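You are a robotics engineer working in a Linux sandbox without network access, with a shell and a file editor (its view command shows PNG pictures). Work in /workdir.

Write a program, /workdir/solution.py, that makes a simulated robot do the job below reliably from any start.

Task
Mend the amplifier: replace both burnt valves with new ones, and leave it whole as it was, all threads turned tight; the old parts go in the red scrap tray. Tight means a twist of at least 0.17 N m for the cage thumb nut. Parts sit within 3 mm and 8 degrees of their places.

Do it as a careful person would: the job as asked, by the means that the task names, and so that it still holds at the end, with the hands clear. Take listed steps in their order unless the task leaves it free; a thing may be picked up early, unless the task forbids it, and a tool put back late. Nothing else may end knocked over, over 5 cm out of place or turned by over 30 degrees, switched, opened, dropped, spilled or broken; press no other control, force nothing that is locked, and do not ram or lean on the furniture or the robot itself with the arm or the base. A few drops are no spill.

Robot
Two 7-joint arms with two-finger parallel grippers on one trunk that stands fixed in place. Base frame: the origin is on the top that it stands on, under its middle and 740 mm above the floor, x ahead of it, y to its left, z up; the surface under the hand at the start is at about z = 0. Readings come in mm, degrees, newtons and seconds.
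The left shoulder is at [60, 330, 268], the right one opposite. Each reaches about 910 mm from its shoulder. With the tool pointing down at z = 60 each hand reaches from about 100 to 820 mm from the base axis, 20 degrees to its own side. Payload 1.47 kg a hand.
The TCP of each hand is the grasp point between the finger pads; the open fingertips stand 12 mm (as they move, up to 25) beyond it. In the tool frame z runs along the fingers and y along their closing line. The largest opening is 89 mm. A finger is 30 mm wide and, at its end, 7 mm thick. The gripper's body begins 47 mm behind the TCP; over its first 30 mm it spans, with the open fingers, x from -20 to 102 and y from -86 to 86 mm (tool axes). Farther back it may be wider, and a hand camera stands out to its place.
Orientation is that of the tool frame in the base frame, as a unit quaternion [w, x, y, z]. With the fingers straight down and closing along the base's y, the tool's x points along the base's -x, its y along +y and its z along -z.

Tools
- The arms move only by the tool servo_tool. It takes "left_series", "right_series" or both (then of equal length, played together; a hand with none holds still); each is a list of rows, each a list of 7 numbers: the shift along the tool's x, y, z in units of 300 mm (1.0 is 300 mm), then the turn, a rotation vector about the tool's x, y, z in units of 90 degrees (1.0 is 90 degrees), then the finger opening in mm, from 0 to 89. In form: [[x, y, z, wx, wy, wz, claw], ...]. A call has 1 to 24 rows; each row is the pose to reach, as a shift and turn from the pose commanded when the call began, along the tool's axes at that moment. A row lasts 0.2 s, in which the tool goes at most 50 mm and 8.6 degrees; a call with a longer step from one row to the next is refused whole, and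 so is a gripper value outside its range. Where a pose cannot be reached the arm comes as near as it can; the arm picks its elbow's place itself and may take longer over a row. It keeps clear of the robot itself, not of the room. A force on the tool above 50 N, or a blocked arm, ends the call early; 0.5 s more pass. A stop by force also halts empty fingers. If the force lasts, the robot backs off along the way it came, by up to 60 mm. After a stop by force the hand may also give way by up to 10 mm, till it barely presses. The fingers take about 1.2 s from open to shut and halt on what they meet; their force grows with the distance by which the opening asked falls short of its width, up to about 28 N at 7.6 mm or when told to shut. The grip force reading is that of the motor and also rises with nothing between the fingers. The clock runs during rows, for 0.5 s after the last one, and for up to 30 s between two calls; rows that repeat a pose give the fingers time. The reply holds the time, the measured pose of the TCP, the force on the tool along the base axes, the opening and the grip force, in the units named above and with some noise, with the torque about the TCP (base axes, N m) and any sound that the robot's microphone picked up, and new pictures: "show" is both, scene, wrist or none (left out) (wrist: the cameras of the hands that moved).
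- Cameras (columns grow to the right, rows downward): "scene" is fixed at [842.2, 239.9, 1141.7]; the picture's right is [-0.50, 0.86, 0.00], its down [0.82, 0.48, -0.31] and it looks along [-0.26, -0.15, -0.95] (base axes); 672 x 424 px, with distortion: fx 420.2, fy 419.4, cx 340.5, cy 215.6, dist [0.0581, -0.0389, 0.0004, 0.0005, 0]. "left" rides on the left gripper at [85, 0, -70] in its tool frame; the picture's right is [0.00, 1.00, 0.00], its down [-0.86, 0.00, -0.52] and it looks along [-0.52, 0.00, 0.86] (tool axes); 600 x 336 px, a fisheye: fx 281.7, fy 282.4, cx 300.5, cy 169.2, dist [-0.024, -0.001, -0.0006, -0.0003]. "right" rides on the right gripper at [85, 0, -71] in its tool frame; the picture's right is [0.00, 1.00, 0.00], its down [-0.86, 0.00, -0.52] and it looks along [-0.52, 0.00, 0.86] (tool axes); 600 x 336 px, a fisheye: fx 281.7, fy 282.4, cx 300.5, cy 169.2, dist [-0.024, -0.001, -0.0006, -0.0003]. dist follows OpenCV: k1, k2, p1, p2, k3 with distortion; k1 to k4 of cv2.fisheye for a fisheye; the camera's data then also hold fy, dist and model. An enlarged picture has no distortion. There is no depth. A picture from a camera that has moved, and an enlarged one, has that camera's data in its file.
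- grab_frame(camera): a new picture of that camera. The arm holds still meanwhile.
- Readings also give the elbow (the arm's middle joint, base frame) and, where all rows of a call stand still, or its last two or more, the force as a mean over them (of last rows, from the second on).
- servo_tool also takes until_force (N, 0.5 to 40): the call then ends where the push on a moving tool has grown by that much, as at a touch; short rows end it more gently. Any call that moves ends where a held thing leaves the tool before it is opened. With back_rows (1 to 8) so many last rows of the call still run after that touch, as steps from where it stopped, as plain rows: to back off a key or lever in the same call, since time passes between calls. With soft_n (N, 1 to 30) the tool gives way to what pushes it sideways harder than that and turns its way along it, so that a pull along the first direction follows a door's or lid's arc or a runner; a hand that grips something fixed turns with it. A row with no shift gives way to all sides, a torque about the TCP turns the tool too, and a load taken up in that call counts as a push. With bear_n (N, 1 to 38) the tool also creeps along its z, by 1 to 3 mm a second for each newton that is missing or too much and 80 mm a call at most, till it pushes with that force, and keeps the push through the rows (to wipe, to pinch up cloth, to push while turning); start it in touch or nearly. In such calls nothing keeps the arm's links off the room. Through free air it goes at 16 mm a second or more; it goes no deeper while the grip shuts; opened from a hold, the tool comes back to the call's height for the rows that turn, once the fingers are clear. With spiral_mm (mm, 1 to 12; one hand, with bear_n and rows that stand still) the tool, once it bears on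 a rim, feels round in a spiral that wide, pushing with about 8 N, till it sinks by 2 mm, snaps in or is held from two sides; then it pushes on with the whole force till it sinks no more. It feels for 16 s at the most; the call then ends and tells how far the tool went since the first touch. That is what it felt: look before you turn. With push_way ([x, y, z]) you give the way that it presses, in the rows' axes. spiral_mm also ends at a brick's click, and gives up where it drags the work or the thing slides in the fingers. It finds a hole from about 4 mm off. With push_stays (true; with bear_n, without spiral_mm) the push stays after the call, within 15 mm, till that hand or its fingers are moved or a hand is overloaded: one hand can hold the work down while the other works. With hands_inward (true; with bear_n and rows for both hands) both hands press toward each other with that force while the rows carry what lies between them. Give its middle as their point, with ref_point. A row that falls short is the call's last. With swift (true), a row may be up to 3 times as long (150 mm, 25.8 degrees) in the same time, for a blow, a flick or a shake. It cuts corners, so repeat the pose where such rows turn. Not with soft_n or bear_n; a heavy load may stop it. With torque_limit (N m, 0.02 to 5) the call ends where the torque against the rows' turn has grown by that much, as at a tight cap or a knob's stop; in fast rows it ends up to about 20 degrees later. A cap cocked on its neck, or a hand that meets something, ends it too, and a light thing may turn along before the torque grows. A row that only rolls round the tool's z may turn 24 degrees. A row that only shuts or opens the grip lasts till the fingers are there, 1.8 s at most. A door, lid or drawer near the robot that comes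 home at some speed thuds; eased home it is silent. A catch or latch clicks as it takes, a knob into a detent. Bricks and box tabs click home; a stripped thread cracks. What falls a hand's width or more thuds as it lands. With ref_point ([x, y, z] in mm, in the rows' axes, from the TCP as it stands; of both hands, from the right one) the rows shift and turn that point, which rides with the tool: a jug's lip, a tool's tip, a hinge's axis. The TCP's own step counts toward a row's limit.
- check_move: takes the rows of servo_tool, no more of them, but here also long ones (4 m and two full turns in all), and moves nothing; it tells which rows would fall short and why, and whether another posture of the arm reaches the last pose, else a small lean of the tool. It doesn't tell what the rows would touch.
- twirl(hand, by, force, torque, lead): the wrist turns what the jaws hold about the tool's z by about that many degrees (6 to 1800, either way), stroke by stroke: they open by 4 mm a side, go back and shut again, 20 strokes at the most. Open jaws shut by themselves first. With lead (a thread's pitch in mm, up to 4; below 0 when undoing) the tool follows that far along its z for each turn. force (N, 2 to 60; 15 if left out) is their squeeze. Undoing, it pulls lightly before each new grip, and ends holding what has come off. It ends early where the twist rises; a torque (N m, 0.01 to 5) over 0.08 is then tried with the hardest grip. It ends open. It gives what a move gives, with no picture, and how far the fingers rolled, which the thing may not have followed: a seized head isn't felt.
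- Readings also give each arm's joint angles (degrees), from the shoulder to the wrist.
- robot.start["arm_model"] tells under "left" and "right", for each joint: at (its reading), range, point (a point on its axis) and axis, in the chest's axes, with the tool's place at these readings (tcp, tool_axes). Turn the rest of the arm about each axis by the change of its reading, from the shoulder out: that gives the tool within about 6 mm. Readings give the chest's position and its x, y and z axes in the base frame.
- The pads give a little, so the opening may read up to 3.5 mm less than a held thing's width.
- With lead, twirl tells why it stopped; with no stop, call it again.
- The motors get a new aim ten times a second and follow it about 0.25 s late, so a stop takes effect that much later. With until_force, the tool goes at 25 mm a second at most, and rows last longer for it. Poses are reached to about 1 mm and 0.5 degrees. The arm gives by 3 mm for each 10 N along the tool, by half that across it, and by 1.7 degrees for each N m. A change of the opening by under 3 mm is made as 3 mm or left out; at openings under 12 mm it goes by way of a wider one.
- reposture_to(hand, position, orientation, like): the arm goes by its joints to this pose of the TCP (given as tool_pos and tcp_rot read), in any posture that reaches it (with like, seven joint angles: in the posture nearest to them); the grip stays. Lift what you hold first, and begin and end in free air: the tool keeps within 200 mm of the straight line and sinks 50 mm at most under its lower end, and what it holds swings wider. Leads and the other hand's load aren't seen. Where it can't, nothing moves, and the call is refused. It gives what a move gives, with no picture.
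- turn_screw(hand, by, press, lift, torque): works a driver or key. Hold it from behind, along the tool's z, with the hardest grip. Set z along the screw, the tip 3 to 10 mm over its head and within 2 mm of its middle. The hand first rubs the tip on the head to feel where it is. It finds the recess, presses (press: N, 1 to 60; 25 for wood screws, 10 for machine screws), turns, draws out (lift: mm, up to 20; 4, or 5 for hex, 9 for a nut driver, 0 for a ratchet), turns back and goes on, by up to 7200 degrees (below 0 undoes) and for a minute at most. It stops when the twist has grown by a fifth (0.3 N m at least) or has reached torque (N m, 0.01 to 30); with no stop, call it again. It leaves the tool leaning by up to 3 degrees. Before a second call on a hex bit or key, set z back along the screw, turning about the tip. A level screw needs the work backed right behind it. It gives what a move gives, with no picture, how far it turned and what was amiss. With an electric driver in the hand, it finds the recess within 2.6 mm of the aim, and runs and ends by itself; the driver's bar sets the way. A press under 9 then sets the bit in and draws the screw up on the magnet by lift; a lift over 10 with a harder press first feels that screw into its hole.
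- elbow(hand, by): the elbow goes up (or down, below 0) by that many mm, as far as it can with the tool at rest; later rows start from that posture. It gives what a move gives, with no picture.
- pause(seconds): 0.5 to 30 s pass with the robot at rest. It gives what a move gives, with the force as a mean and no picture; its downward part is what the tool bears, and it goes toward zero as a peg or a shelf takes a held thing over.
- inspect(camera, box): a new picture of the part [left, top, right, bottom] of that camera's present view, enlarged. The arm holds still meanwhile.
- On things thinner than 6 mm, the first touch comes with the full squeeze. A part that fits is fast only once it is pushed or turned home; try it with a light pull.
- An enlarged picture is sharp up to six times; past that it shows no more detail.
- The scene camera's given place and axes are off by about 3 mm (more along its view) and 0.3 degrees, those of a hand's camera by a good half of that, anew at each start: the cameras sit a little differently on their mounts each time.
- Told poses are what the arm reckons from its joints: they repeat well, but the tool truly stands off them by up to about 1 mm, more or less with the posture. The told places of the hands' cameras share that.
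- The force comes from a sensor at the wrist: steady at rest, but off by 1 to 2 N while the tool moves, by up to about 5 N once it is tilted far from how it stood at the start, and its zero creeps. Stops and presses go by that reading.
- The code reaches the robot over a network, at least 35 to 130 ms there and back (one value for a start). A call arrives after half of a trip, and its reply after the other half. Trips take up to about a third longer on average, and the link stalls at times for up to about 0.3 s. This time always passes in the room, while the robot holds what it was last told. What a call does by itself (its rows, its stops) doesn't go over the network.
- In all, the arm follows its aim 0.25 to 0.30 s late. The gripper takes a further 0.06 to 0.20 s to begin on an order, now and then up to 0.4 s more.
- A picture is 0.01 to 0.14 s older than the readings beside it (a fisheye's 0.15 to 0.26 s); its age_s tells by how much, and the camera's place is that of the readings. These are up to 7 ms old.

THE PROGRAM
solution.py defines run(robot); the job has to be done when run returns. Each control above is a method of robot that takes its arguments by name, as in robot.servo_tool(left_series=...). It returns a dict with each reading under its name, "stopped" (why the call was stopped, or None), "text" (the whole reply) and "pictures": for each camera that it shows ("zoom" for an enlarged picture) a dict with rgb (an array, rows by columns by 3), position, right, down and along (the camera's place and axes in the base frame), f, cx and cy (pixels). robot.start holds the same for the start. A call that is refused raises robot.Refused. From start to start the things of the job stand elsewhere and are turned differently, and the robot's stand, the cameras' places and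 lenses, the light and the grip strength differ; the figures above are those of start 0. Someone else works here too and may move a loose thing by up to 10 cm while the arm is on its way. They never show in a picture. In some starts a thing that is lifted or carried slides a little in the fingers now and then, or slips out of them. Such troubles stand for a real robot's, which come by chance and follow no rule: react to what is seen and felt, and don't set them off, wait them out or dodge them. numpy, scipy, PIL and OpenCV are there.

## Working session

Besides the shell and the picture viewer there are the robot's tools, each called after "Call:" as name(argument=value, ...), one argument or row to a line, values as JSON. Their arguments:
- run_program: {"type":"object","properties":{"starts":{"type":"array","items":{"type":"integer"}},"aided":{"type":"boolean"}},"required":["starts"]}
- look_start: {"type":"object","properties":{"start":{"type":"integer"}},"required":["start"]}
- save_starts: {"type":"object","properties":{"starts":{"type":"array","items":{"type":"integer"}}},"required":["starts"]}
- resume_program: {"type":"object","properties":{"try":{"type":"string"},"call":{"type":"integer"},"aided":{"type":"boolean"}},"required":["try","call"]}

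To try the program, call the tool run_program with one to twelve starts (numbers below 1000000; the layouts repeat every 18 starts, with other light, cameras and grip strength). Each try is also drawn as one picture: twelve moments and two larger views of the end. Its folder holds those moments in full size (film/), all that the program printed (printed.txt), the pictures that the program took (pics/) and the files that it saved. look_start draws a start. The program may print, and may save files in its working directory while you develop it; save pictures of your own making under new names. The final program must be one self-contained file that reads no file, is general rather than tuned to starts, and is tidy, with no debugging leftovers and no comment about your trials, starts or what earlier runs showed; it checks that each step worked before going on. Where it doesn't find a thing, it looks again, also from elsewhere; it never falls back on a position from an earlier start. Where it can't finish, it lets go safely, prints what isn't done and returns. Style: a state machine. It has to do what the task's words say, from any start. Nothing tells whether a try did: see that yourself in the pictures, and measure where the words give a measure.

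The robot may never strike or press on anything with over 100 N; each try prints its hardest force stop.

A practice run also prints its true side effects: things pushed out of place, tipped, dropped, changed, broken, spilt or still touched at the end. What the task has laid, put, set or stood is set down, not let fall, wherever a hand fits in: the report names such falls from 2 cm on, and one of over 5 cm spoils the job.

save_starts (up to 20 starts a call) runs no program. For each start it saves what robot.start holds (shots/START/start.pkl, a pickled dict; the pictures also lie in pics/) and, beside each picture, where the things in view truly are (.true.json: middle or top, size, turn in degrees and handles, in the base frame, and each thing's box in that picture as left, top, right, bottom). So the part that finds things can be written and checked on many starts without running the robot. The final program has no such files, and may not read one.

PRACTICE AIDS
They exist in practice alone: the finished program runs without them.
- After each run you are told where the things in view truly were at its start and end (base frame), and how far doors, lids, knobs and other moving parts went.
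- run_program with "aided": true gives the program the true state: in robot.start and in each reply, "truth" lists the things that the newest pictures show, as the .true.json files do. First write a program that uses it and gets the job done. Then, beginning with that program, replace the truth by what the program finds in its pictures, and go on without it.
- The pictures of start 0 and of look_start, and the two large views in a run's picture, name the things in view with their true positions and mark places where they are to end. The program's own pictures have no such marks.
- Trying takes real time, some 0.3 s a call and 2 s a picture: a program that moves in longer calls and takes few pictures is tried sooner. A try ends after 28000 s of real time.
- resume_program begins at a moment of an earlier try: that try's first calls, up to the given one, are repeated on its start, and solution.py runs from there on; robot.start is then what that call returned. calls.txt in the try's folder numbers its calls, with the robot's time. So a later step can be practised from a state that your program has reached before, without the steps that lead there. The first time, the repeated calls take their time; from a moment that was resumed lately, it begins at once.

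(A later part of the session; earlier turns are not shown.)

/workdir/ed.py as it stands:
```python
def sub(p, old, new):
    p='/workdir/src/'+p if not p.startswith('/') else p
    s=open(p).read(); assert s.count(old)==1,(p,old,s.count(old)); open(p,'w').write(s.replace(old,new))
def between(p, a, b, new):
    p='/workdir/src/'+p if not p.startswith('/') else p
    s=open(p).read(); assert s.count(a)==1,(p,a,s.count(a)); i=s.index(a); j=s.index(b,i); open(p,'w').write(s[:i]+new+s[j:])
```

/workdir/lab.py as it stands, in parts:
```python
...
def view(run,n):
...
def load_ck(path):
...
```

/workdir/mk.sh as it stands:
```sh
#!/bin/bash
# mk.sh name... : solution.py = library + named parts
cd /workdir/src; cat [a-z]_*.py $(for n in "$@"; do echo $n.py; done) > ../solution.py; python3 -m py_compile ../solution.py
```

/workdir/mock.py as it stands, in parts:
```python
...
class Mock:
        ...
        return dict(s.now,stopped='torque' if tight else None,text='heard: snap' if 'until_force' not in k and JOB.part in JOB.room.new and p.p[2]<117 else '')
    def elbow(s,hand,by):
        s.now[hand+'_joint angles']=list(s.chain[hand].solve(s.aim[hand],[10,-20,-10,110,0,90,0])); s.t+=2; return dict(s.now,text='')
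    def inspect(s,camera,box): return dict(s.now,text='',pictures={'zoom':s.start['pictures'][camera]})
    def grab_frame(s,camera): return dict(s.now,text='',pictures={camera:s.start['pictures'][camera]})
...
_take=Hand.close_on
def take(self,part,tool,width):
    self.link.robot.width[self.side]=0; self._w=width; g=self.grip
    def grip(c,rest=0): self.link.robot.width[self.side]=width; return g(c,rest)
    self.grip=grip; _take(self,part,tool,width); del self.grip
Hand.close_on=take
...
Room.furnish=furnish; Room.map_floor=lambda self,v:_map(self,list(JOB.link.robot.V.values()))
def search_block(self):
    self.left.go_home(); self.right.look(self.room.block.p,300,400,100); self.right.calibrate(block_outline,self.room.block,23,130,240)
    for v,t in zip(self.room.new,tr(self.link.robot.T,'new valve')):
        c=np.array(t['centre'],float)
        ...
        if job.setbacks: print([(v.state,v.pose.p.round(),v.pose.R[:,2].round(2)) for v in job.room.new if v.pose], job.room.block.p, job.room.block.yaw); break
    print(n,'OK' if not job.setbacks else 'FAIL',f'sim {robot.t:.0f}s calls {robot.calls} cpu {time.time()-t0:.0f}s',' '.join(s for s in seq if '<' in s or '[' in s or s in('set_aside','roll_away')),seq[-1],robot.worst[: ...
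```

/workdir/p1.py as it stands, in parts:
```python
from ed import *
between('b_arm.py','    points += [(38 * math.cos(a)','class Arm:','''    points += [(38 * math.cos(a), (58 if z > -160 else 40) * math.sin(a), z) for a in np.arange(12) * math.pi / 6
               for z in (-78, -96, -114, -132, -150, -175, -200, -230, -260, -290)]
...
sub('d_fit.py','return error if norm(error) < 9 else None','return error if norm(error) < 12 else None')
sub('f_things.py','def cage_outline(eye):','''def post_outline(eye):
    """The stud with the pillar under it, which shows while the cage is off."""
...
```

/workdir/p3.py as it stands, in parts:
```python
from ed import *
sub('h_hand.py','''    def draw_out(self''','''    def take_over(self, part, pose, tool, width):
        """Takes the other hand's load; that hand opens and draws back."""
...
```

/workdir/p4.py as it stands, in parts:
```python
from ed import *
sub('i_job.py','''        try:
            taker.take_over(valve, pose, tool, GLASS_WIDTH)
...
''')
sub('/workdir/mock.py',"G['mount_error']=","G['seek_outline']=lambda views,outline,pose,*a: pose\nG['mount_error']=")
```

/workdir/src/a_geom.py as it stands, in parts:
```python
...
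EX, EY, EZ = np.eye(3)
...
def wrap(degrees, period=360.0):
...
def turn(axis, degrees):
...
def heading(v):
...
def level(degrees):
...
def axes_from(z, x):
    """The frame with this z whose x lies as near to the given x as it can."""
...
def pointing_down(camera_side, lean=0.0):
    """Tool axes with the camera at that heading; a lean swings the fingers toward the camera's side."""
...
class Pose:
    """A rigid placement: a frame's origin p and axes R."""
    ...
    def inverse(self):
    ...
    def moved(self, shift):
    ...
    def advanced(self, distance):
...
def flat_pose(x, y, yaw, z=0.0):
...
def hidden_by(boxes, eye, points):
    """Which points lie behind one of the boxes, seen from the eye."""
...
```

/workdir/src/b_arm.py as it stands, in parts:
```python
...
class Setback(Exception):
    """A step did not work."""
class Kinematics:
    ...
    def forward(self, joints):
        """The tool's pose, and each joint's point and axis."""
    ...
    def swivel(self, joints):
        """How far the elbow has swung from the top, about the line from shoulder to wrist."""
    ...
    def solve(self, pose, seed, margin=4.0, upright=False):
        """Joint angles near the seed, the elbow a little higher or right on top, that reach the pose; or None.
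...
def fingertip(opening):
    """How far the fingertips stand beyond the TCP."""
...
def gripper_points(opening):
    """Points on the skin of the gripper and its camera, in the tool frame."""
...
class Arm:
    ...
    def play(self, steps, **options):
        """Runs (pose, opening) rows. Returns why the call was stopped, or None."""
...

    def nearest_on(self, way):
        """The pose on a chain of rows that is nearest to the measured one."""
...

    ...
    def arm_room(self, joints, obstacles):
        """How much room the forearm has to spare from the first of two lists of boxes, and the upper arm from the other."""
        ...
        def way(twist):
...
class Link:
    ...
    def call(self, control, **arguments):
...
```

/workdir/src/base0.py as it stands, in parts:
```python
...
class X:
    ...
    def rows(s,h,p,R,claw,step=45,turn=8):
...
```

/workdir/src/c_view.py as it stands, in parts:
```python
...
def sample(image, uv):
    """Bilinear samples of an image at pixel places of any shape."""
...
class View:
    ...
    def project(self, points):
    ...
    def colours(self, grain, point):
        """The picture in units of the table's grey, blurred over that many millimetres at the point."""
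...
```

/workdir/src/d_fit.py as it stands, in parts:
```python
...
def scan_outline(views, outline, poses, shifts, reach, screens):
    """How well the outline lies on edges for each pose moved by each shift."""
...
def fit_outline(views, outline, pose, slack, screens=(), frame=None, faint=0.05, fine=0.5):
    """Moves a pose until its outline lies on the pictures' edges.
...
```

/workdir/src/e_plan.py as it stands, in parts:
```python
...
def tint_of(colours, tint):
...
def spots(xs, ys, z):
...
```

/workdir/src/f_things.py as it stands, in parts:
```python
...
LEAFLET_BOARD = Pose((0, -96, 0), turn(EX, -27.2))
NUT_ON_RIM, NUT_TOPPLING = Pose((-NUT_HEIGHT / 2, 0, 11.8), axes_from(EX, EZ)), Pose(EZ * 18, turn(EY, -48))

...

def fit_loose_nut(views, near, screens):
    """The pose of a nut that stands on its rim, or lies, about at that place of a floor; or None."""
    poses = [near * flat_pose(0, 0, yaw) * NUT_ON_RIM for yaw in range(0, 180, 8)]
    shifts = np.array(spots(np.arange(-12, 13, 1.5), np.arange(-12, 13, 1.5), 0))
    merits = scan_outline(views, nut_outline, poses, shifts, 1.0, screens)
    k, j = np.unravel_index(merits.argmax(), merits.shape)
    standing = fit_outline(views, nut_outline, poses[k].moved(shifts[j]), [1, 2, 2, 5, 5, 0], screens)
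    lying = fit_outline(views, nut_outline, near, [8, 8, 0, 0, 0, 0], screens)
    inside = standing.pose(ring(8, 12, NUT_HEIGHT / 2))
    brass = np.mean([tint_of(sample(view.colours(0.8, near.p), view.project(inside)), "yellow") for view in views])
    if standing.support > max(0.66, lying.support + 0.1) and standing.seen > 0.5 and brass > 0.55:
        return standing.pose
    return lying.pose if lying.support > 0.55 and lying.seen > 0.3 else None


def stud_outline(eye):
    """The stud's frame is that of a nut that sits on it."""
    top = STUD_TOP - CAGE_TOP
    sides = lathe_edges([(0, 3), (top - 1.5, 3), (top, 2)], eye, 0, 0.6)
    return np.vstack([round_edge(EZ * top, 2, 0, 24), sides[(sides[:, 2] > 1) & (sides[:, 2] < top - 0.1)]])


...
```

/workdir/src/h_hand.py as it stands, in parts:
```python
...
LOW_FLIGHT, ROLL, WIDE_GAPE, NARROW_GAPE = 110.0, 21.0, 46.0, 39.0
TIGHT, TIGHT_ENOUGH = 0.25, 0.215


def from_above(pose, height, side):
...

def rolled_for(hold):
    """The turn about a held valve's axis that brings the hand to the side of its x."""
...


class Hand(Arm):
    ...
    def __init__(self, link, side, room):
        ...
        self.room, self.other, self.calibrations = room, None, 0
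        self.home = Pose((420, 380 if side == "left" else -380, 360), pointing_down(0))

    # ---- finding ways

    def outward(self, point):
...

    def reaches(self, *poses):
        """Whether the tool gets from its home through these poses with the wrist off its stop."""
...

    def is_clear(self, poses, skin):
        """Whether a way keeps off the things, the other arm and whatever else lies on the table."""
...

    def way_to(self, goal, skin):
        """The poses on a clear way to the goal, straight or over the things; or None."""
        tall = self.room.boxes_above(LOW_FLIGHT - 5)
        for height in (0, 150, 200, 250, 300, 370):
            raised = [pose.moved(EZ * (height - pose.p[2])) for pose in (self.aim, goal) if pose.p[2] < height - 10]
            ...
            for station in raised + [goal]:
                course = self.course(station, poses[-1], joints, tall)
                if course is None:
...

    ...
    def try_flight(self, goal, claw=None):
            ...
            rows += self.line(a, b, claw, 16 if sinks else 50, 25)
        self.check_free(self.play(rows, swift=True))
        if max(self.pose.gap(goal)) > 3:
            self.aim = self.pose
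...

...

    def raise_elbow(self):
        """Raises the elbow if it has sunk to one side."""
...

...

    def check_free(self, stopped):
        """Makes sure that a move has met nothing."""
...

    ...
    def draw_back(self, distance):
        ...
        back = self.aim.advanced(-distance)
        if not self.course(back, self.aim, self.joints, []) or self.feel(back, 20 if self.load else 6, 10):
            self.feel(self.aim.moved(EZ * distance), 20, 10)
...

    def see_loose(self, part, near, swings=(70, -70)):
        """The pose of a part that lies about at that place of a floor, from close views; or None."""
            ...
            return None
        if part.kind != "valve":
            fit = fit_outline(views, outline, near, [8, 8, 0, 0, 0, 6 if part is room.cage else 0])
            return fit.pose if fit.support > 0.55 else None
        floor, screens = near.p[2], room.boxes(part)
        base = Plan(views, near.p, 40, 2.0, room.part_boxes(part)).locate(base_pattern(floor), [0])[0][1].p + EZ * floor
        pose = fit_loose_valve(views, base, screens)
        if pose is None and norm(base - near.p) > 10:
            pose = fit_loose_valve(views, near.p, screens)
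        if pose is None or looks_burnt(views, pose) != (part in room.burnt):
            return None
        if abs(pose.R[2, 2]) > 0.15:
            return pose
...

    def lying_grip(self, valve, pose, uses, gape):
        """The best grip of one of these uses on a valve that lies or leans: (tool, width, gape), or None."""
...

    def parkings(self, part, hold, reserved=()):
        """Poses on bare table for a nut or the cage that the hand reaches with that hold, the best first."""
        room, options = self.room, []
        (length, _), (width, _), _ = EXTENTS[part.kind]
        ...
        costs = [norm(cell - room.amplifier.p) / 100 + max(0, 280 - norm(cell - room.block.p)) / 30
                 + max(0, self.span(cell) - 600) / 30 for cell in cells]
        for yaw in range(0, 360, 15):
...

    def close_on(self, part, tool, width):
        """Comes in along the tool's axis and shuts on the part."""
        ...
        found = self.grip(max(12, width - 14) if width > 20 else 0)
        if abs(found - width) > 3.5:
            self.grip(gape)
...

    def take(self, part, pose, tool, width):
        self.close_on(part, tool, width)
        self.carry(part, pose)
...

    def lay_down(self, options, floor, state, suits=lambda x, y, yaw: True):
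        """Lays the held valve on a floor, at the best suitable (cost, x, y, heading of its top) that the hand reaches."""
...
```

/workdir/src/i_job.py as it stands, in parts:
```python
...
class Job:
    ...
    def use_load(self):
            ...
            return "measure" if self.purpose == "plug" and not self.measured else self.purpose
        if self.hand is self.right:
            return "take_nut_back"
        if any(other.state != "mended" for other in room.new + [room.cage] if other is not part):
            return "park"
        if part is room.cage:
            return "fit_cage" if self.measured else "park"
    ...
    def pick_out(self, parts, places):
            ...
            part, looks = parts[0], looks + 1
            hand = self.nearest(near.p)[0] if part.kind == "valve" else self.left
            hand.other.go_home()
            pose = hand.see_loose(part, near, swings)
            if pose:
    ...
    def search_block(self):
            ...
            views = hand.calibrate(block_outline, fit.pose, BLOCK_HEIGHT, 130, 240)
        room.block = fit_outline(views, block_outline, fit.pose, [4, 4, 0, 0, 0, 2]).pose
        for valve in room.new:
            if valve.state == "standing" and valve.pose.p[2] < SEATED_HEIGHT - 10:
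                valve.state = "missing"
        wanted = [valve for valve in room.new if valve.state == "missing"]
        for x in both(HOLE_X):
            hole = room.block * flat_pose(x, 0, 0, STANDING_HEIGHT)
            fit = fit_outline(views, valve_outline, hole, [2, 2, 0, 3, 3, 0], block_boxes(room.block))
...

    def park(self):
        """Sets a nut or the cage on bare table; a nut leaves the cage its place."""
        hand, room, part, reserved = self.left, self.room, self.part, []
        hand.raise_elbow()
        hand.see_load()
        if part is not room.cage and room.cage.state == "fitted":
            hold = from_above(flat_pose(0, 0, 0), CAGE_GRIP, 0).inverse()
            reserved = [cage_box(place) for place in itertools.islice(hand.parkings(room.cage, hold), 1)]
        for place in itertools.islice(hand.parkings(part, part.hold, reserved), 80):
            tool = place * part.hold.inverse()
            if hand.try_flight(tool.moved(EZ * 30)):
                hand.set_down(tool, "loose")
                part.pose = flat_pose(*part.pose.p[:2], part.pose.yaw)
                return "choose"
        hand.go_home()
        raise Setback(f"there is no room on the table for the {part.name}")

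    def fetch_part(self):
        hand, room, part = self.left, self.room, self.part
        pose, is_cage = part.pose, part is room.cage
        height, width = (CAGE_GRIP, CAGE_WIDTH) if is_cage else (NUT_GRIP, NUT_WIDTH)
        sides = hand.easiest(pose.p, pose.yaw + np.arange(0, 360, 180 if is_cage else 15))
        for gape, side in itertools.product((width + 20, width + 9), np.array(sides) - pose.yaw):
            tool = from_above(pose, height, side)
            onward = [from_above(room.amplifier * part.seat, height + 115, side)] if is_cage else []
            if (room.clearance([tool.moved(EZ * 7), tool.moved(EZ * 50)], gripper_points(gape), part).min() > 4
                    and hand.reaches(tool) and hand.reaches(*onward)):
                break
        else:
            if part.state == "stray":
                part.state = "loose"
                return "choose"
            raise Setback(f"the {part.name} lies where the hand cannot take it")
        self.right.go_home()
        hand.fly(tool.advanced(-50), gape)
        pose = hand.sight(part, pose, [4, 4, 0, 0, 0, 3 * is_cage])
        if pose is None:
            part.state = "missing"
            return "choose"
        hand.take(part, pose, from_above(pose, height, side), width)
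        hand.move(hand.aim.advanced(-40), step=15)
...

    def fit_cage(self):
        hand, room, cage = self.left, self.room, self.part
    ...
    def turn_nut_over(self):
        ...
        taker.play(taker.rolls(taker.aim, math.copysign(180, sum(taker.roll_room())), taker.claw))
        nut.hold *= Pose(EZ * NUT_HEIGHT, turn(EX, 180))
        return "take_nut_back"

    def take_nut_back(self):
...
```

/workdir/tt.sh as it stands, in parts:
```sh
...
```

```bash
cd /workdir; python3 - <<'E'
from ed import *
between('f_things.py','def fit_loose_nut','def stud_outline','''def fit_loose_nut(views, near, screens):
    """The pose of a nut that lies, or stands on its rim, about at that place of a floor; or None."""
    poses = [near * flat_pose(0, 0, yaw) * NUT_ON_RIM for yaw in range(0, 180, 8)]
    shifts = np.array(spots(np.arange(-12, 13, 1.5), np.arange(-12, 13, 1.5), 0))
    merits = scan_outline(views, nut_outline, poses, shifts, 1.0, screens)
    k, j = np.unravel_index(merits.argmax(), merits.shape)
    standing = fit_outline(views, nut_outline, poses[k].moved(shifts[j]), [1, 2, 2, 5, 5, 0], screens)
    lying = fit_outline(views, nut_outline, near, [8, 8, 0, 0, 0, 0], screens)
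    if standing.seen > 0.5 and standing.support > max(0.66, lying.support + 0.1):
        middle, axis = standing.pose(EZ * NUT_HEIGHT / 2), standing.pose.R[:, 2]
        pose = flat_pose(middle[0], middle[1], heading(axis), near.p[2]) * NUT_ON_RIM
    elif lying.seen > 0.3 and lying.support > 0.55:
        pose = lying.pose
    else:
        return None
    inside = pose(ring(8, 12, NUT_HEIGHT / 2))
    brass = [tint_of(sample(view.colours(0.8, near.p), view.project(inside)), "yellow").mean() for view in views]
    return pose if max(brass) > 0.55 else None


''')

# ---- hand
sub('h_hand.py','''TIGHT, TIGHT_ENOUGH = 0.25, 0.215
''','''TIGHT, TIGHT_ENOUGH = 0.25, 0.215
ELBOW_UP = (0, -20, 0, 90, 0, 100, 0)
''')
sub('h_hand.py','''360), pointing_down(0))

''','''360), pointing_down(0))
        self.home_joints = self.chain.solve(self.home, ELBOW_UP, upright=True)

''')
between('h_hand.py','    def reaches(self','    def is_clear','''    def obstacles(self):
        """What the forearm, and what the upper arm, could run into."""
        room = self.room
        return room.boxes_above(LOW_FLIGHT - 5), [leaflet_ridge(room.leaflet)] if room.leaflet else []

    def reaches(self, *poses):
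        """Whether the tool gets from its home through these poses with the wrist off its stop."""
        start, joints, obstacles = self.home, self.home_joints, self.obstacles()
        for pose in poses:
            course = self.course(pose, start, joints, obstacles)
            if course is None or abs(course[1][6]) > self.chain.high[6] - 12:
                return False
            start, joints = pose, course[1]
        return True

''')
sub('h_hand.py','''        tall = self.room.boxes_above(LOW_FLIGHT - 5)
        for height in''','''        obstacles = self.obstacles()
        for height in''')
sub('h_hand.py','poses[-1], joints, tall)','poses[-1], joints, obstacles)')
sub('h_hand.py','self.course(back, self.aim, self.joints, [])','self.course(back, self.aim, self.joints)')
sub('h_hand.py','''        self.check_free(self.play(rows, swift=True))
        if max(self.pose.gap(goal)) > 3:''','''        ending = self.upright_joints(goal)
        leg = 5 if ending is not None and self.arm_room(ending, self.obstacles())[1] < 45 else 24
        for first in range(0, len(rows), leg):
            self.check_free(self.play(rows[first:first + leg], swift=True))
            self.raise_elbow()
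        if max(self.pose.gap(goal)) > 3:''')
between('h_hand.py','    def raise_elbow','    def check_free','''    def upright_joints(self, pose):
        return self.chain.solve(pose, np.r_[ELBOW_UP[:3], self.joints[3:]], upright=True)

    def raise_elbow(self):
        """Brings an elbow that has swung aside back on top, if the tool has room to sway meanwhile."""
        joints = self.joints
        if self.chain.swivel(joints) < 12 and abs(joints[2]) < 60:
            return
        upright = self.upright_joints(self.aim)
        if upright is None or abs(upright[6]) > self.chain.high[6] - 4:
            return
        sway = [self.chain.forward(between)[0] for between in np.linspace(joints, upright, 9)]
        if self.is_clear(sway, self.skin(self.claw)):
            self.check_free(self.reposture(upright))

    def go_home(self):
        if max(self.aim.gap(self.home)) > 3:
            self.fly(self.home, 89)

''')
sub('b_arm.py','''    def nearest_on(self, way):''','''    def reposture(self, joints):
        """Brings the arm to about these joint angles with the tool where it is, unless the robot finds no way."""
        x, y, z, w = map(float, Rotation.from_matrix(self.aim.R).as_quat())
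        try:
            return self.link.call("reposture_to", hand=self.side, position=self.aim.p.tolist(),
                                  orientation=[w, x, y, z], like=joints.tolist())["stopped"]
        except self.link.robot.Refused:
            return None

    def nearest_on(self, way):''')
sub('h_hand.py','''        if part.kind != "valve":
            fit = fit_outline(views, outline, near, [8, 8, 0, 0, 0, 6 if part is room.cage else 0])
            return fit.pose if fit.support > 0.55 else None
        floor, screens = near.p[2], room.boxes(part)
''','''        floor, screens = near.p[2], room.boxes(part)
        if part.kind == "nut":
            return fit_loose_nut(views, near, screens)
        if part.kind == "cage":
            as_before = flat_pose(*near.p[:2], part.pose.yaw + wrap(near.yaw - part.pose.yaw, 180))
            fit = fit_outline(views, outline, as_before, [8, 8, 0, 0, 0, 6])
            return fit.pose if fit.support > 0.55 else None
''')
sub('h_hand.py','''    def lying_grip(self''','''    def upright_grip(self, part):
        """The handiest clear grip from above on a loose nut or cage: (tool, gape), or None."""
        room, pose, is_cage = self.room, part.pose, part.kind == "cage"
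        grips = [(0.0, from_above(pose, CAGE_GRIP, side)) for side in (0, 180)] if is_cage else nut_grips(pose)
        ways, ranks = [(tool.moved(EZ * 7), tool.advanced(-50)) for _, tool in grips], []
        for extra, spare in ((0.0, 20), (2.0, 9)):
            gape = (CAGE_WIDTH if is_cage else NUT_WIDTH) + spare
            gaps = np.min([room.clearance(tools, gripper_points(gape), part) for tools in zip(*ways)], 0)
            ranks += [(cost + extra + abs(wrap(tool.yaw - self.outward(pose.p))) / 90, k, gape)
                      for k, ((cost, tool), gap) in enumerate(zip(grips, gaps)) if gap > 4]
        for _, k, gape in sorted(ranks)[:100]:
            tool = grips[k][1]
            onward = [(room.amplifier * part.seat * pose.inverse() * tool).moved(EZ * 115)] if is_cage else []
            if self.reaches(tool) and self.reaches(*onward):
                return tool, gape
        return None

    def lying_grip(self''')
sub('h_hand.py','''def rolled_for(hold):''','''def nut_grips(nut):
    """Ways to take a loose nut from above: (cost, tool pose). By a wall the pads are set off and the tool leans."""
    footing, grips = nut * NUT_ON_RIM.inverse() if on_edge(nut) else nut, []
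    for side, offset, lean in itertools.product(range(0, 360, 15), (0, 8, -8, 11, -11, 14, -14), (0, 8, -8, 16, -16)):
        tips = level(side) * offset + EZ * (NUT_GRIP - fingertip(NUT_WIDTH) + PAD_HALF * math.radians(abs(lean)))
        askew = abs(wrap(side, 90)) if on_edge(nut) else 0
        grips.append(((offset / 5) ** 2 + (lean / 6) ** 2 + askew / 15,
                      footing * Pose(tips, pointing_down(side, lean)).advanced(-fingertip(NUT_WIDTH))))
    return grips


def rolled_for(hold):''')
sub('h_hand.py','''    def see_loose(self''','''    def has_in_view(self, part):
        rim = part.pose(ring(9, 8, LOOKS[part.kind][1]))
        return not hidden_by(self.room.boxes(part), (self.pose * self.camera.mount).p, rim).any()

    def see_loose(self''')
sub('h_hand.py','''        """Poses on bare table for a nut or the cage that the hand reaches with that hold, the best first."""
        room, options = self.room, []''','''        """Places on bare table for a nut or the cage, handy to the left hand and reached with that hold, the best first."""
        room, options, left = self.room, [], self if self.side == "left" else self.other''')
sub('h_hand.py','max(0, self.span(cell) - 600) / 30 for cell in cells]','max(0, self.span(cell) - 600, 3 * (left.span(cell) - 640)) / 30 for cell in cells]')
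sub('h_hand.py','''    def close_on(self, part, tool, width):''','''    def close_on(self, part, tool, width, leeway=3.5):''')
sub('h_hand.py','if abs(found - width) > 3.5:','if abs(found - width) > leeway:')
sub('h_hand.py','''    def take(self, part, pose, tool, width):
        self.close_on(part, tool, width)''','''    def take(self, part, pose, tool, width, leeway=3.5):
        self.close_on(part, tool, width, leeway)''')
sub('h_hand.py','''    def lay_down(self''','''    def let_topple(self, tool):
        """Lets go of a nut that is held aslant, just over the table, so that it tips onto a face."""
        lowest = tool(np.vstack([self.skin(self.claw), gripper_points(self.load.width + 14)]))[:, 2].min()
        self.move(tool.moved(EZ * (3 - lowest)), step=6)
        self.let_go("missing", 45)

    def lay_down(self''')

# ---- job
sub('i_job.py','''        if self.hand is self.right:
            return "take_nut_back"
        if any(other.state != "mended" for other in room.new + [room.cage] if other is not part):
            return "park"
''','''        if self.hand is self.right:
            return "take_nut_back" if self.purpose == "turn_over" else "park"
        if on_edge(part.hold) or any(other.state != "mended" for other in room.new + [room.cage] if other is not part):
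            return "park"
''')
between('i_job.py','    def park(self):','    def fit_cage','''    def park(self):
        """Sets a nut or the cage on bare table. A nut leaves the cage its place, and is laid flat if it is on edge."""
        hand, room, part, reserved = self.hand, self.room, self.part, []
        topples = on_edge(part.hold)
        if not topples:
            hand.see_load()
        if part is not room.cage and room.cage.state == "fitted":
            hold = from_above(flat_pose(0, 0, 0), CAGE_GRIP, 0).inverse()
            reserved = [cage_box(place) for place in itertools.islice(self.left.parkings(room.cage, hold), 1)]
        hold = part.hold * NUT_TOPPLING.inverse() if topples else part.hold
        for place in itertools.islice(hand.parkings(part, hold, reserved), 80):
            tool = place * hold.inverse()
            if hand.try_flight(tool.moved(EZ * 30)):
                break
        else:
            hand.go_home()
            raise Setback(f"there is no room on the table for the {part.name}")
        if topples:
            hand.let_topple(tool)
        else:
            hand.set_down(tool, "loose")
            part.pose = flat_pose(*part.pose.p[:2], part.pose.yaw)
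        return "choose"

    def fetch_part(self):
        """Decides how to take a loose nut or the cage; the right hand helps with a nut that the left cannot get at."""
        part, self.purpose = self.part, None
        for self.hand in self.hands if part.kind == "nut" else [self.left]:
            self.grip = self.hand.upright_grip(part)
            if self.grip:
                return "lift_part"
        if part.state != "stray":
            raise Setback(f"the {part.name} lies where no hand can take it")
        part.state = "loose"
        return "choose"

    def lift_part(self):
        hand, part, (tool, gape) = self.hand, self.part, self.grip
        if part is self.room.cage:
            slack, width, leeway = [4, 4, 0, 0, 0, 3], CAGE_WIDTH, 3.5
        elif on_edge(part.pose):
            slack, width, leeway = [0, 3, 3, 5, 0, 0], (NUT_WIDTH + NUT_HEIGHT) / 2, 10
        else:
            slack, width, leeway = [4, 4, 0, 0, 0, 0], NUT_WIDTH, 3.5
        hand.other.go_home()
        hand.fly(tool.advanced(-50), gape)
        pose = hand.sight(part, part.pose, slack) if hand.has_in_view(part) else part.pose
        if pose is None:
            part.state = "missing"
            return "choose"
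        hand.take(part, pose, pose * part.pose.inverse() * tool, width, leeway)
        hand.move(hand.aim.advanced(-40), step=15)
        return "choose"

''')
sub('i_job.py','''        hand.raise_elbow()
        hand.see_load()
        self.see_tray()''','''        hand.see_load()
        self.see_tray()''')
sub('i_job.py','''        nut.hold *= Pose(EZ * NUT_HEIGHT, turn(EX, 180))
''','''        nut.hold *= Pose(EZ * NUT_HEIGHT, turn(EX, 180))
        self.purpose = "turn_over"
''')
sub('i_job.py','''            hand = self.nearest(near.p)[0] if part.kind == "valve" else self.left
            hand.other.go_home()
''','''            hand = self.left if part.kind != "valve" and self.left.span(near.p) < 700 else self.nearest(near.p)[0]
            if hand is self.right and not hand.camera.error.any():
                self.see_block()
            hand.other.go_home()
''')
sub('i_job.py','''    def search_block(self):
        """Looks for the new valves in the block's holes, then round about it."""
        hand, room = self.right, self.room''','''    def see_block(self):
        """Looks at the valve block anew, and returns a wide view of it and some close ones."""
        hand, room = self.right, self.room''')
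sub('i_job.py','''        room.block = fit_outline(views, block_outline, fit.pose, [4, 4, 0, 0, 0, 2]).pose
''','''        room.block = fit_outline(views, block_outline, fit.pose, [4, 4, 0, 0, 0, 2]).pose
        return wide, views

    def search_block(self):
        """Looks for the new valves in the block's holes, then round about it."""
        room, (wide, views) = self.room, self.see_block()
''')
sub('/workdir/mock.py','''    def elbow(s,hand,by):
        s.now[hand+'_joint angles']=list(s.chain[hand].solve(s.aim[hand],[10,-20,-10,110,0,90,0])); s.t+=2; return dict(s.now,text='')
''','''    def reposture_to(s,hand,position,orientation,like):
        json.dumps([position,orientation,like]); s.reps=getattr(s,'reps',0)+1
        s.now[hand+'_joint angles']=list(s.chain[hand].solve(s.aim[hand],like,upright=True)); s.t+=2; return dict(s.now,text='',stopped=None)
''')
sub('/workdir/mock.py','def take(self,part,tool,width):','def take(self,part,tool,width,leeway=3.5):')
sub('/workdir/mock.py','_take(self,part,tool,width)','_take(self,part,tool,width,leeway)')
sub('/workdir/mock.py',"calls {robot.calls} cpu","calls {robot.calls}+{getattr(robot,\"reps\",0)} cpu")
E
export OMP_NUM_THREADS=1; python3 t43.py 029_start118 029_start114 025_start98 | grep -v None; ./mocks.sh; head -5 m_a.txt
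```

```text
029_start118 [405, 407] [413. 106.   0.] 0.38 [0.81 0.85] [0.38 0.80](array([412.9, 107.2,  11.8]), array([0.69, 0.72, 0.  ])) 0.8s
029_start118 [421, 423] [412. 110.   0.] 0.37 [0.83 0.87] [0.45 0.66](array([412.3, 107. ,  11.8]), array([0.7 , 0.72, 0.  ])) 0.6s
029_start118 [537, 539] [413. 106.   0.] 0.40 [0.82 0.79] [0.47 0.62](array([412.4, 108.3,  11.8]), array([0.7 , 0.72, 0.  ])) 0.6s
029_start118 [553, 555] [412. 110.   0.] 0.35 [0.80 0.80] [0.55 0.75](array([412.2, 108.1,  11.8]), array([0.69, 0.72, 0.  ])) 0.6s
029_start114 [235, 237] [443. 580.   0.] 0.76 [0.31 1.00] [0.76 1.00](array([439.9, 596.1,   6. ]), array([-0.,  0.,  1.])) 0.5s
025_start98 [57, 59] [609. 110.   0.] 0.88 [0.55 1.00] [0.87 1.00](array([607.5, 108.9,   6. ]), array([-0., -0.,  1.])) 0.5s
ok: 36
13 OK sim 548s calls 249+0 cpu 15s roll_away set_aside fetch_part[410, 42] fetch_part[422,
16 OK sim 582s calls 278+1 cpu 17s roll_away roll_away set_aside fetch_part[434, 18] fetch
30 OK sim 552s calls 248+0 cpu 11s roll_away set_aside fetch_part[338, -186] fetch_part[45
31 OK sim 554s calls 249+1 cpu 16s roll_away set_aside fetch_part[410, 42] fetch_part[422,
The amplifier is mended.
0 OK sim 526s calls 234+1 cpu 13s roll_away fetch_part[434, 414] fetch_part[674, 246] fetch_part[674, 330] report []
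The amplifier is mended.
1 OK sim 520s calls 234+0 cpu 13s roll_away fetch_part[506, 246] fetch_part[434, 282] fetch_part[434, 114] report []
The amplifier is mended.
```

```bash
cd /workdir; ls runs/029_start118/ck_* | sed 's/.*ck_//' | tr '\n' ' '; cat > t44.py <<'E'
from lab import *
job,st=load_ck('029_start118/ck_399')
for h in job.hands: h.home_joints=h.chain.solve(h.home,ELBOW_UP,upright=True); print(h.home_joints.round(), h.joints)
nut=job.part; nut.state='loose'; nut.pose=flat_pose(412.4,107.5,46)*NUT_ON_RIM
print(job.room.amplifier.inverse()(nut.pose(EZ*6)), job.room.amplifier.yaw)
for h in job.hands:
    t=time.time(); g=h.upright_grip(nut); print(g and (g[0].p.round(1), round(g[0].yaw), g[0].R[:,2].round(2), g[1]), time.time()-t)
h=job.left; g=h.upright_grip(nut); hold=g[0].inverse()*nut.pose*NUT_TOPPLING.inverse(); nut.state='held'
t=time.time(); 
for p in itertools.islice(h.parkings(nut,hold),3):
    tool=p*hold.inverse(); print(p.p,p.yaw,tool.p.round(),tool.R[:,2].round(2),tool(gripper_points(38))[:,2].min(), time.time()-t)
E
export OMP_NUM_THREADS=1; python3 t44.py
```

```text
000_survey.pkl 010_measure.pkl 020_undo_nut.pkl 040_park.pkl 047_undo_nut.pkl 067_park.pkl 073_lift_cage.pkl 080_park.pkl 087_pull_valve.pkl 094_scrap.pkl tray.pkl 105_pull_valve.pkl 112_scrap.pkl tray.pkl 123_search_block.pkl 123_search_seats.pkl 140_fetch_lying.pkl up.pkl 148_hand_over.pkl 164_plug.pkl seat.pkl 180_fetch_lying.pkl 180_roll_away.pkl 191_find_again.pkl 195_fetch_lying.pkl up.pkl 202_hand_over.pkl 218_plug.pkl seat.pkl 235_fetch_part.pkl 235_recover.pkl 238_survey.pkl 248_search_near.pkl 248_search_seats.pkl 259_measure.pkl 267_fetch_part.pkl 267_recover.pkl 269_survey.pkl 279_search_near.pkl 279_search_seats.pkl 290_measure.pkl 298_fetch_part.pkl 298_recover.pkl 300_survey.pkl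 310_search_near.pkl 310_search_seats.pkl 322_measure.pkl 330_fetch_part.pkl 330_recover.pkl 332_survey.pkl 343_search_near.pkl 343_search_seats.pkl 354_measure.pkl 362_fetch_part.pkl 369_fit_cage.pkl seat.pkl 378_fetch_part.pkl 385_fit_nut.pkl 386_recover.pkl 388_survey.pkl 399_search_near.pkl 399_search_seats.pkl 415_search_table.pkl 519_recover.pkl 521_survey.pkl 531_search_near.pkl 531_search_seats.pkl 547_search_table.pkl [ -8. -22.   0. 117.  -0.  85.  -8.] [ 134.1  -25.8 -134.3   63.5  -18.3   97.7   84.3]
[ -8. -22.   0. 117.  -0.  85.  -8.] [-36.1 -24.1  22.  116.7   8.5  85.9 -16.3]
[-5.51861731 88.40892387 11.8       ] 68.22806110563701
(array([402.8, 112.8,  27.5]), 151, array([ 0.,  0., -1.]), 33.8) 2.511207103729248
(array([402.8, 112.8,  27.5]), 151, array([ 0.,  0., -1.]), 33.8) 2.3866238594055176
```

```bash
cd /workdir; python3 - <<'E'
from ed import *
between('h_hand.py','    def let_topple','    def lay_down','')
sub('h_hand.py','''    def parkings(self''','''    def toppling_hold(self):
        """The table's place in the tool's frame at which a nut held on edge hangs so low and aslant that it falls flat."""
        skin = np.vstack([self.skin(self.claw), gripper_points(self.load.width + 14)])
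        places = [self.load.hold * Pose(EZ * NUT_HEIGHT / 2, turn(EY, slant)) for slant in (48, 132)]
        depths = [place.inverse()(skin)[:, 2].min() for place in places]
        return places[np.argmax(depths)].advanced(max(depths) - 3)

    def parkings(self''')
sub('f_things.py','NUT_ON_RIM, NUT_TOPPLING = Pose((-NUT_HEIGHT / 2, 0, 11.8), axes_from(EX, EZ)), Pose(EZ * 18, turn(EY, -48))','NUT_ON_RIM = Pose((-NUT_HEIGHT / 2, 0, 11.8), axes_from(EX, EZ))')
sub('i_job.py','hold = part.hold * NUT_TOPPLING.inverse() if topples else part.hold','hold = hand.toppling_hold() if topples else part.hold')
sub('i_job.py','''            hand.let_topple(tool)
''','''            hand.move(tool, step=6)
            hand.let_go("missing", 45)
''')
E
cat > t44.py <<'E'
from lab import *
job,st=load_ck('029_start118/ck_399')
for h in job.hands: h.home_joints=h.chain.solve(h.home,ELBOW_UP,upright=True)
nut=job.part; nut.state='loose'; nut.pose=flat_pose(412.4,107.5,46)*NUT_ON_RIM
for h in job.hands:
    t=time.time(); g=h.upright_grip(nut); print(g and (g[0].p.round(1), round(g[0].yaw), g[0].R[:,2].round(2), g[1]), time.time()-t)
    j=h.course(g[0],h.home,h.home_joints)[1]; print(j.round(), h.chain.swivel(j), h.chain.solve(g[0],j,upright=True).round())
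h=job.left; g=h.upright_grip(nut); nut.hold=g[0].inverse()*nut.pose; nut.state='held'; h.load=nut; nut.width=24; hold=h.toppling_hold()
t=time.time(); 
for p in itertools.islice(h.parkings(nut,hold),3):
    tool=p*hold.inverse(); print(p.p,p.yaw,tool.p.round(),tool.R[:,2].round(2),tool(gripper_points(38))[:,2].min(), (tool*nut.hold)(EZ*6), time.time()-t)
E
export OMP_NUM_THREADS=1; python3 t44.py
```

```text
(array([402.8, 112.8,  27.5]), 151, array([ 0.,  0., -1.]), 33.8) 2.2373592853546143
[ -10.   15.   40.  142.  -20.   28. -162.] 9.347191021213222 [  32.   11.    0.  142.   -0.   27. -177.]
(array([402.8, 112.8,  27.5]), 151, array([ 0.,  0., -1.]), 33.8) 2.302145481109619
[ 34.  35.  20. 106. -17.  42. -87.] 11.404058729354109 [ 52.  33.   0. 107.  -0.  40. -99.]
[386. 318.   0.] 89.99999999999999 [397. 310.  41.] [ 0.    0.67 -0.74] 3.0 [386.         318.          27.24751331] 0.4507136344909668
[386. 318.   0.] 105.00000000000001 [398. 313.  41.] [-0.17  0.65 -0.74] 3.0 [386.         318.          27.24751331] 0.5411059856414795
[386. 162.   0.] -120.00000000000001 [381. 175.  41.] [-0.33 -0.58 -0.74] 3.0 [386.         162.          27.24751331] 2.0945935249328613
```

```bash
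cd /workdir; python3 - <<'E'
from ed import *
between('h_hand.py','    def toppling_hold','    def parkings','''    def toppling_hold(self):
        """The table's place in the tool's frame at which to let go of a nut that is held on edge.

        Held by its rim it hangs aslant and falls flat; held by its faces it can only be stood on its rim again."""
        nut = self.load
        skin = np.vstack([self.skin(self.claw), gripper_points(nut.width + 14)])
        places = [Pose(nut.hold(EZ * NUT_HEIGHT / 2), axes_from(nut.hold.R[:, 0], EX) @ turn(EY, slant))
                  for slant in ((42, -42) if nut.width > 20 else (0,))]
        depths = [place.inverse()(skin)[:, 2].min() for place in places]
        return places[np.argmax(depths)].advanced(max(depths) - 2)

''')
sub('h_hand.py','askew = abs(wrap(side, 90)) if','askew = abs(wrap(side, 180)) if')
E
cat > src/e20.py <<'E'
RESUME='029_start118/ck_399_search_near'; MAX_SETBACKS=4
def FIX(job,state):
    for h in job.hands: h.home_joints=h.chain.solve(h.home,ELBOW_UP,upright=True)
    job.setbacks.clear(); N0[1]=0
    return state
E
export OMP_NUM_THREADS=1; python3 t44.py; ./mk.sh dev e20; grep -n "^39[7-9]\|^40[01]" runs/029_start118/calls.txt | cut -c1-150; ./tt.sh 029_start118 397 401 200
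```

```text
(array([401.7, 110.2,  27.5]), 166, array([ 0.,  0., -1.]), 33.8) 2.323763132095337
[ -12.   15.   42.  142.  -22.   29. -145.] 10.214657645332945 [  33.   11.    0.  142.   -0.   27. -161.]
(array([401.7, 110.2,  27.5]), 166, array([ 0.,  0., -1.]), 33.8) 2.4222750663757324
[  34.   34.   20.  107.  -17.   41. -103.] 10.96158459527078 [  52.   32.    0.  108.   -0.   40. -114.]
[386. 162.   0.] -75.00000000000003 [385. 164.  40.] [ 0.17 -0.65 -0.74] 11.113546552729822 [386.         162.          20.54025343] 0.24255084991455078
[386. 162.   0.] -90.00000000000001 [386. 164.  40.] [-0.   -0.67 -0.74] 11.113546552729819 [386.         162.          20.54025343] 0.27184462547302246
[386. 162.   0.] -105.00000000000001 [387. 164.  40.] [-0.17 -0.65 -0.74] 11.113546552729819 [386.         162.          20.54025343] 0.2948017120361328
397:397 721.0 s servo_tool
398:398 721.1 s inspect
399:399 721.2 s grab_frame
400:400 726.7 s servo_tool
401:401 726.9 s inspect
#397 t=721.0 (4r) l[10] [599.1,482.9,386.4] F[0.0,-0.7,-0.6] T[0.09,-0.01,-0.02] op 88.9/0.2 j[134,-26,-134,84]
#398 t=721.0 (1r) inspe left
#399 t=721.0 (1r) grab_ scene
     fit furnish <lambda> sup 0.73 seen 1.00 moved [2.5, -5.3, 0.0] 0.3deg -> [498.5,75.7,0.0] yaw 68.3 z[0.0,-0.0,1.0]
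     fit furnish <lambda> sup 0.86 seen 1.00 moved [0.6, -1.7, -0.0] 0.4deg -> [496.6,79.3,-0.0] yaw 68.4 z[0.0,-0.0,1.0]
     fit furnish <lambda> sup 0.72 seen 1.00 moved [1.3, 1.6, 0.0] 0.3deg -> [497.3,82.6,0.0] yaw 68.3 z[0.0,-0.0,1.0]
     fit furnish <lambda> sup 0.86 seen 1.00 moved [-0.5, 1.1, -0.0] 0.5deg -> [495.5,82.1,-0.0] yaw 68.5 z[-0.0,0.0,1.0]
     fit furnish <lambda> sup 0.23 seen 0.72 moved [-4.0, 0.8, 0.0] 1.1deg -> [498.0,-566.2,0.0] yaw -64.9 z[0.0,0.0,1.0]
     fit furnish <lambda> sup 0.43 seen 0.91 moved [-0.4, 3.7, 0.0] 1.4deg -> [501.6,-563.3,0.0] yaw -64.6 z[-0.0,0.0,1.0]
     fit furnish <lambda> sup 0.08 seen 0.23 moved [-0.8, 4.0, 0.0] 0.4deg -> [501.2,-563.0,0.0] yaw -66.4 z[-0.0,0.0,1.0]
     fit furnish <lambda> sup 0.44 seen 1.00 moved [-5.3, -4.4, 0.0] 2.1deg -> [496.7,-571.4,0.0] yaw -68.1 z[-0.0,-0.0,1.0]
     fit furnish <lambda> sup 0.73 seen 1.00 moved [1.9, -4.2, 0.0] 0.1deg -> [498.5,75.6,0.0] yaw 68.3 z[0.0,-0.0,1.0]
     fit furnish <lambda> sup 0.86 seen 1.00 moved [0.0, -0.7, 0.0] 0.2deg -> [496.6,79.2,0.0] yaw 68.4 z[0.0,-0.0,1.0]
     fit furnish <lambda> sup 0.71 seen 1.00 moved [0.9, 2.8, -0.0] 0.1deg -> [497.4,82.7,-0.0] yaw 68.3 z[0.0,-0.0,1.0]
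     fit furnish <lambda> sup 0.88 seen 1.00 moved [-1.0, 2.3, -0.0] 0.3deg -> [495.6,82.1,-0.0] yaw 68.5 z[-0.0,-0.0,1.0]
     fit furnish tray_outline sup 0.86 seen 1.00 moved [1.9, -8.5, -0.0] 0.8deg -> [521.9,417.5,-0.0] yaw 82.8 z[0.0,0.0,1.0]
     fit furnish tray_outline sup 0.96 seen 1.00 moved [1.4, -4.9, 0.0] 0.1deg -> [521.4,421.1,0.0] yaw 82.1 z[0.0,-0.0,1.0]
     fit furnish tray_outline sup 0.80 seen 1.00 moved [2.6, 5.4, 0.0] 0.1deg -> [522.6,431.4,0.0] yaw 82.1 z[0.0,-0.0,1.0]
     fit furnish tray_outline sup 0.83 seen 1.00 moved [-1.6, 2.7, 0.0] 0.2deg -> [518.4,428.7,0.0] yaw 82.2 z[0.0,-0.0,1.0]
     fit furnish tray_outline sup 0.59 seen 1.00 moved [0.0, -3.5, -0.0] 0.7deg -> [454.0,452.5,-0.0] yaw 178.7 z[0.0,-0.0,1.0]
     fit furnish tray_outline sup 0.64 seen 0.76 moved [0.8, -7.1, -0.0] 1.8deg -> [454.8,448.9,-0.0] yaw 179.8 z[0.0,0.0,1.0]
     fit furnish tray_outline sup 0.47 seen 1.00 moved [-4.0, 3.3, 0.0] 2.0deg -> [450.0,459.3,0.0] yaw 180.0 z[-0.0,0.0,1.0]
     fit furnish tray_outline sup 0.51 seen 1.00 moved [-3.6, 0.1, 0.0] 1.8deg -> [450.4,456.1,0.0] yaw 179.8 z[0.0,0.0,1.0]
     fit furnish tray_outline sup 0.86 seen 1.00 moved [0.4, -7.3, -0.0] 0.9deg -> [522.1,417.6,-0.0] yaw 83.1 z[0.0,-0.0,1.0]
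     fit furnish tray_outline sup 0.97 seen 1.00 moved [-0.4, -3.8, -0.0] 0.1deg -> [521.3,421.1,-0.0] yaw 82.1 z[-0.0,-0.0,1.0]
     fit furnish tray_outline sup 0.79 seen 1.00 moved [1.0, 6.5, -0.0] 0.1deg -> [522.6,431.4,-0.0] yaw 82.1 z[-0.0,-0.0,1.0]
     fit furnish tray_outline sup 0.83 seen 1.00 moved [-3.2, 3.8, -0.0] 0.0deg -> [518.5,428.7,-0.0] yaw 82.2 z[0.0,-0.0,1.0]
     fit furnish block_outline sup 1.00 seen 1.00 moved [1.7, -3.7, 0.0] 0.8deg -> [599.7,-243.7,0.0] yaw 82.8 z[0.0,-0.0,1.0]
     fit furnish block_outline sup 0.98 seen 1.00 moved [0.8, -0.8, 0.0] 1.4deg -> [598.8,-240.8,0.0] yaw 83.4 z[0.0,-0.0,1.0]
     fit furnish block_outline sup 0.96 seen 1.00 moved [1.4, 0.6, 0.0] 1.3deg -> [599.4,-239.4,0.0] yaw 83.3 z[0.0,-0.0,1.0]
     fit furnish block_outline sup 1.00 seen 1.00 moved [0.7, 4.6, -0.0] 0.7deg -> [598.7,-235.4,-0.0] yaw 82.7 z[-0.0,-0.0,1.0]
     fit furnish block_outline sup 0.39 seen 1.00 moved [10.4, 2.7, -0.0] 3.1deg -> [389.4,476.7,-0.0] yaw 82.9 z[-0.0,-0.0,1.0]
     fit furnish block_outline sup 0.51 seen 0.87 moved [5.2, -6.0, 0.0] 1.8deg -> [384.2,468.0,0.0] yaw 87.8 z[-0.0,0.0,1.0]
     fit furnish block_outline sup 0.49 seen 1.00 moved [4.4, 4.4, -0.0] 2.4deg -> [383.4,478.4,-0.0] yaw 88.4 z[0.0,-0.0,1.0]
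     fit furnish block_outline sup 0.51 seen 1.00 moved [1.3, 4.2, -0.0] 1.6deg -> [380.3,478.2,-0.0] yaw 87.6 z[-0.0,-0.0,1.0]
     fit furnish block_outline sup 1.00 seen 1.00 moved [1.0, -3.5, 0.0] 0.0deg -> [599.7,-243.6,0.0] yaw 82.9 z[0.0,-0.0,1.0]
     fit furnish block_outline sup 0.98 seen 1.00 moved [-0.0, -0.8, 0.0] 0.7deg -> [598.8,-240.9,0.0] yaw 83.5 z[0.0,-0.0,1.0]
     fit furnish block_outline sup 0.96 seen 1.00 moved [0.5, 0.7, -0.0] 0.5deg -> [599.3,-239.4,-0.0] yaw 83.3 z[0.0,-0.0,1.0]
     fit furnish block_outline sup 1.00 seen 1.00 moved [-0.1, 4.7, 0.0] 0.2deg -> [598.7,-235.4,0.0] yaw 82.7 z[0.0,-0.0,1.0]
== search_seats (call 399) real 1813s [?, L, M, S, S, M, M]
== search_near (call 399) real 1813s [?, L, M, S, S, M, M]
#400 t=726.7 (9r) l[10] [459.3,180.7,315.1] F[-0.1,-0.6,-0.6] T[0.08,-0.03,-0.02] op 88.9/0.0 j[138,19,-126,64]
#401 t=726.7 (1r) inspe left
```

Call:
resume_program(
  try="029_start118",
  call=399,
  aided=true,
)

```text
start 118: the program ran to its end; ended at 1121 s after 201 calls; force stops 0; side effects: none; picture: runs/031_start118/film.png
truly, at the start (base frame, mm): amplifier chassis middle [503.0, 77.0, 77.0], turned 68.0 degrees; valve cage middle [497.0, 79.0, 96.0], turned 68.0 degrees; new valve middle [643.0, -323.0, 15.0], turned -29.0 degrees; new valve middle [491.0, -335.0, 15.0], turned -72.0 degrees; cage thumb nut middle [472.0, 16.0, 149.0], turned 68.0 degrees; cage thumb nut middle [522.0, 142.0, 149.0], turned 68.0 degrees; burnt valve middle [487.0, 55.0, 84.0], turned 68.0 degrees; burnt valve middle [506.0, 103.0, 84.0], turned 68.0 degrees; red scrap tray top [518.0, 426.0, 3.0], turned 82.0 degrees; amplifier leaflet middle [231.0, 126.0, 133.0], turned 93.0 degrees; orange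 jack plug middle [348.0, 446.0, 16.0], turned 1.0 degrees; orange jack plug middle [314.0, 446.0, 16.0], turned 0.0 degrees; blue jack plug middle [274.0, 446.0, 16.0], turned 178.0 degrees; blue jack plug middle [240.0, 446.0, 16.0], turned 1.0 degrees; red scrap tray middle [518.0, 426.0, 15.0], turned 82.0 degrees
truly, at the end (base frame, mm): amplifier chassis middle [502.0, 77.0, 77.0], turned 68.0 degrees; valve cage middle [497.0, 79.0, 96.0], turned -112.0 degrees; new valve middle [506.0, 103.0, 84.0], turned 68.0 degrees; new valve middle [488.0, 55.0, 85.0], turned 68.0 degrees; cage thumb nut middle [471.0, 16.0, 149.0], turned -19.0 degrees; cage thumb nut middle [521.0, 142.0, 148.0], turned 63.0 degrees; burnt valve middle [560.0, 409.0, 19.0], turned 134.0 degrees; burnt valve middle [500.0, 420.0, 19.0], turned 141.0 degrees; red scrap tray top [518.0, 426.0, 3.0], turned 82.0 degrees; green band t-shirt middle [411.0, -544.0, 46.0], its own corners (two of the hem, then the upper outer ends) [[313.0, -501.0, 2.0], [345.0, -520.0, 1.0], [315.0, -584.0, 30.0], [315.0, -569.0, 4.0]], the middle of its top edge [470.0, -565.0, 79.0], 13% lying open; orange jack plug middle [348.0, 446.0, 16.0], turned 1.0 degrees; orange jack plug middle [314.0, 446.0, 16.0], turned 0.0 degrees; red scrap tray middle [518.0, 426.0, 15.0], turned 82.0 degrees; blue jack plug middle [274.0, 446.0, 16.0], turned 178.0 degrees; blue jack plug middle [240.0, 446.0, 16.0], turned 1.0 degrees; orange patch cord middle [331.0, 564.0, 12.0]
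park: there is no room on the table for the thumb nut
The amplifier is mended.
```

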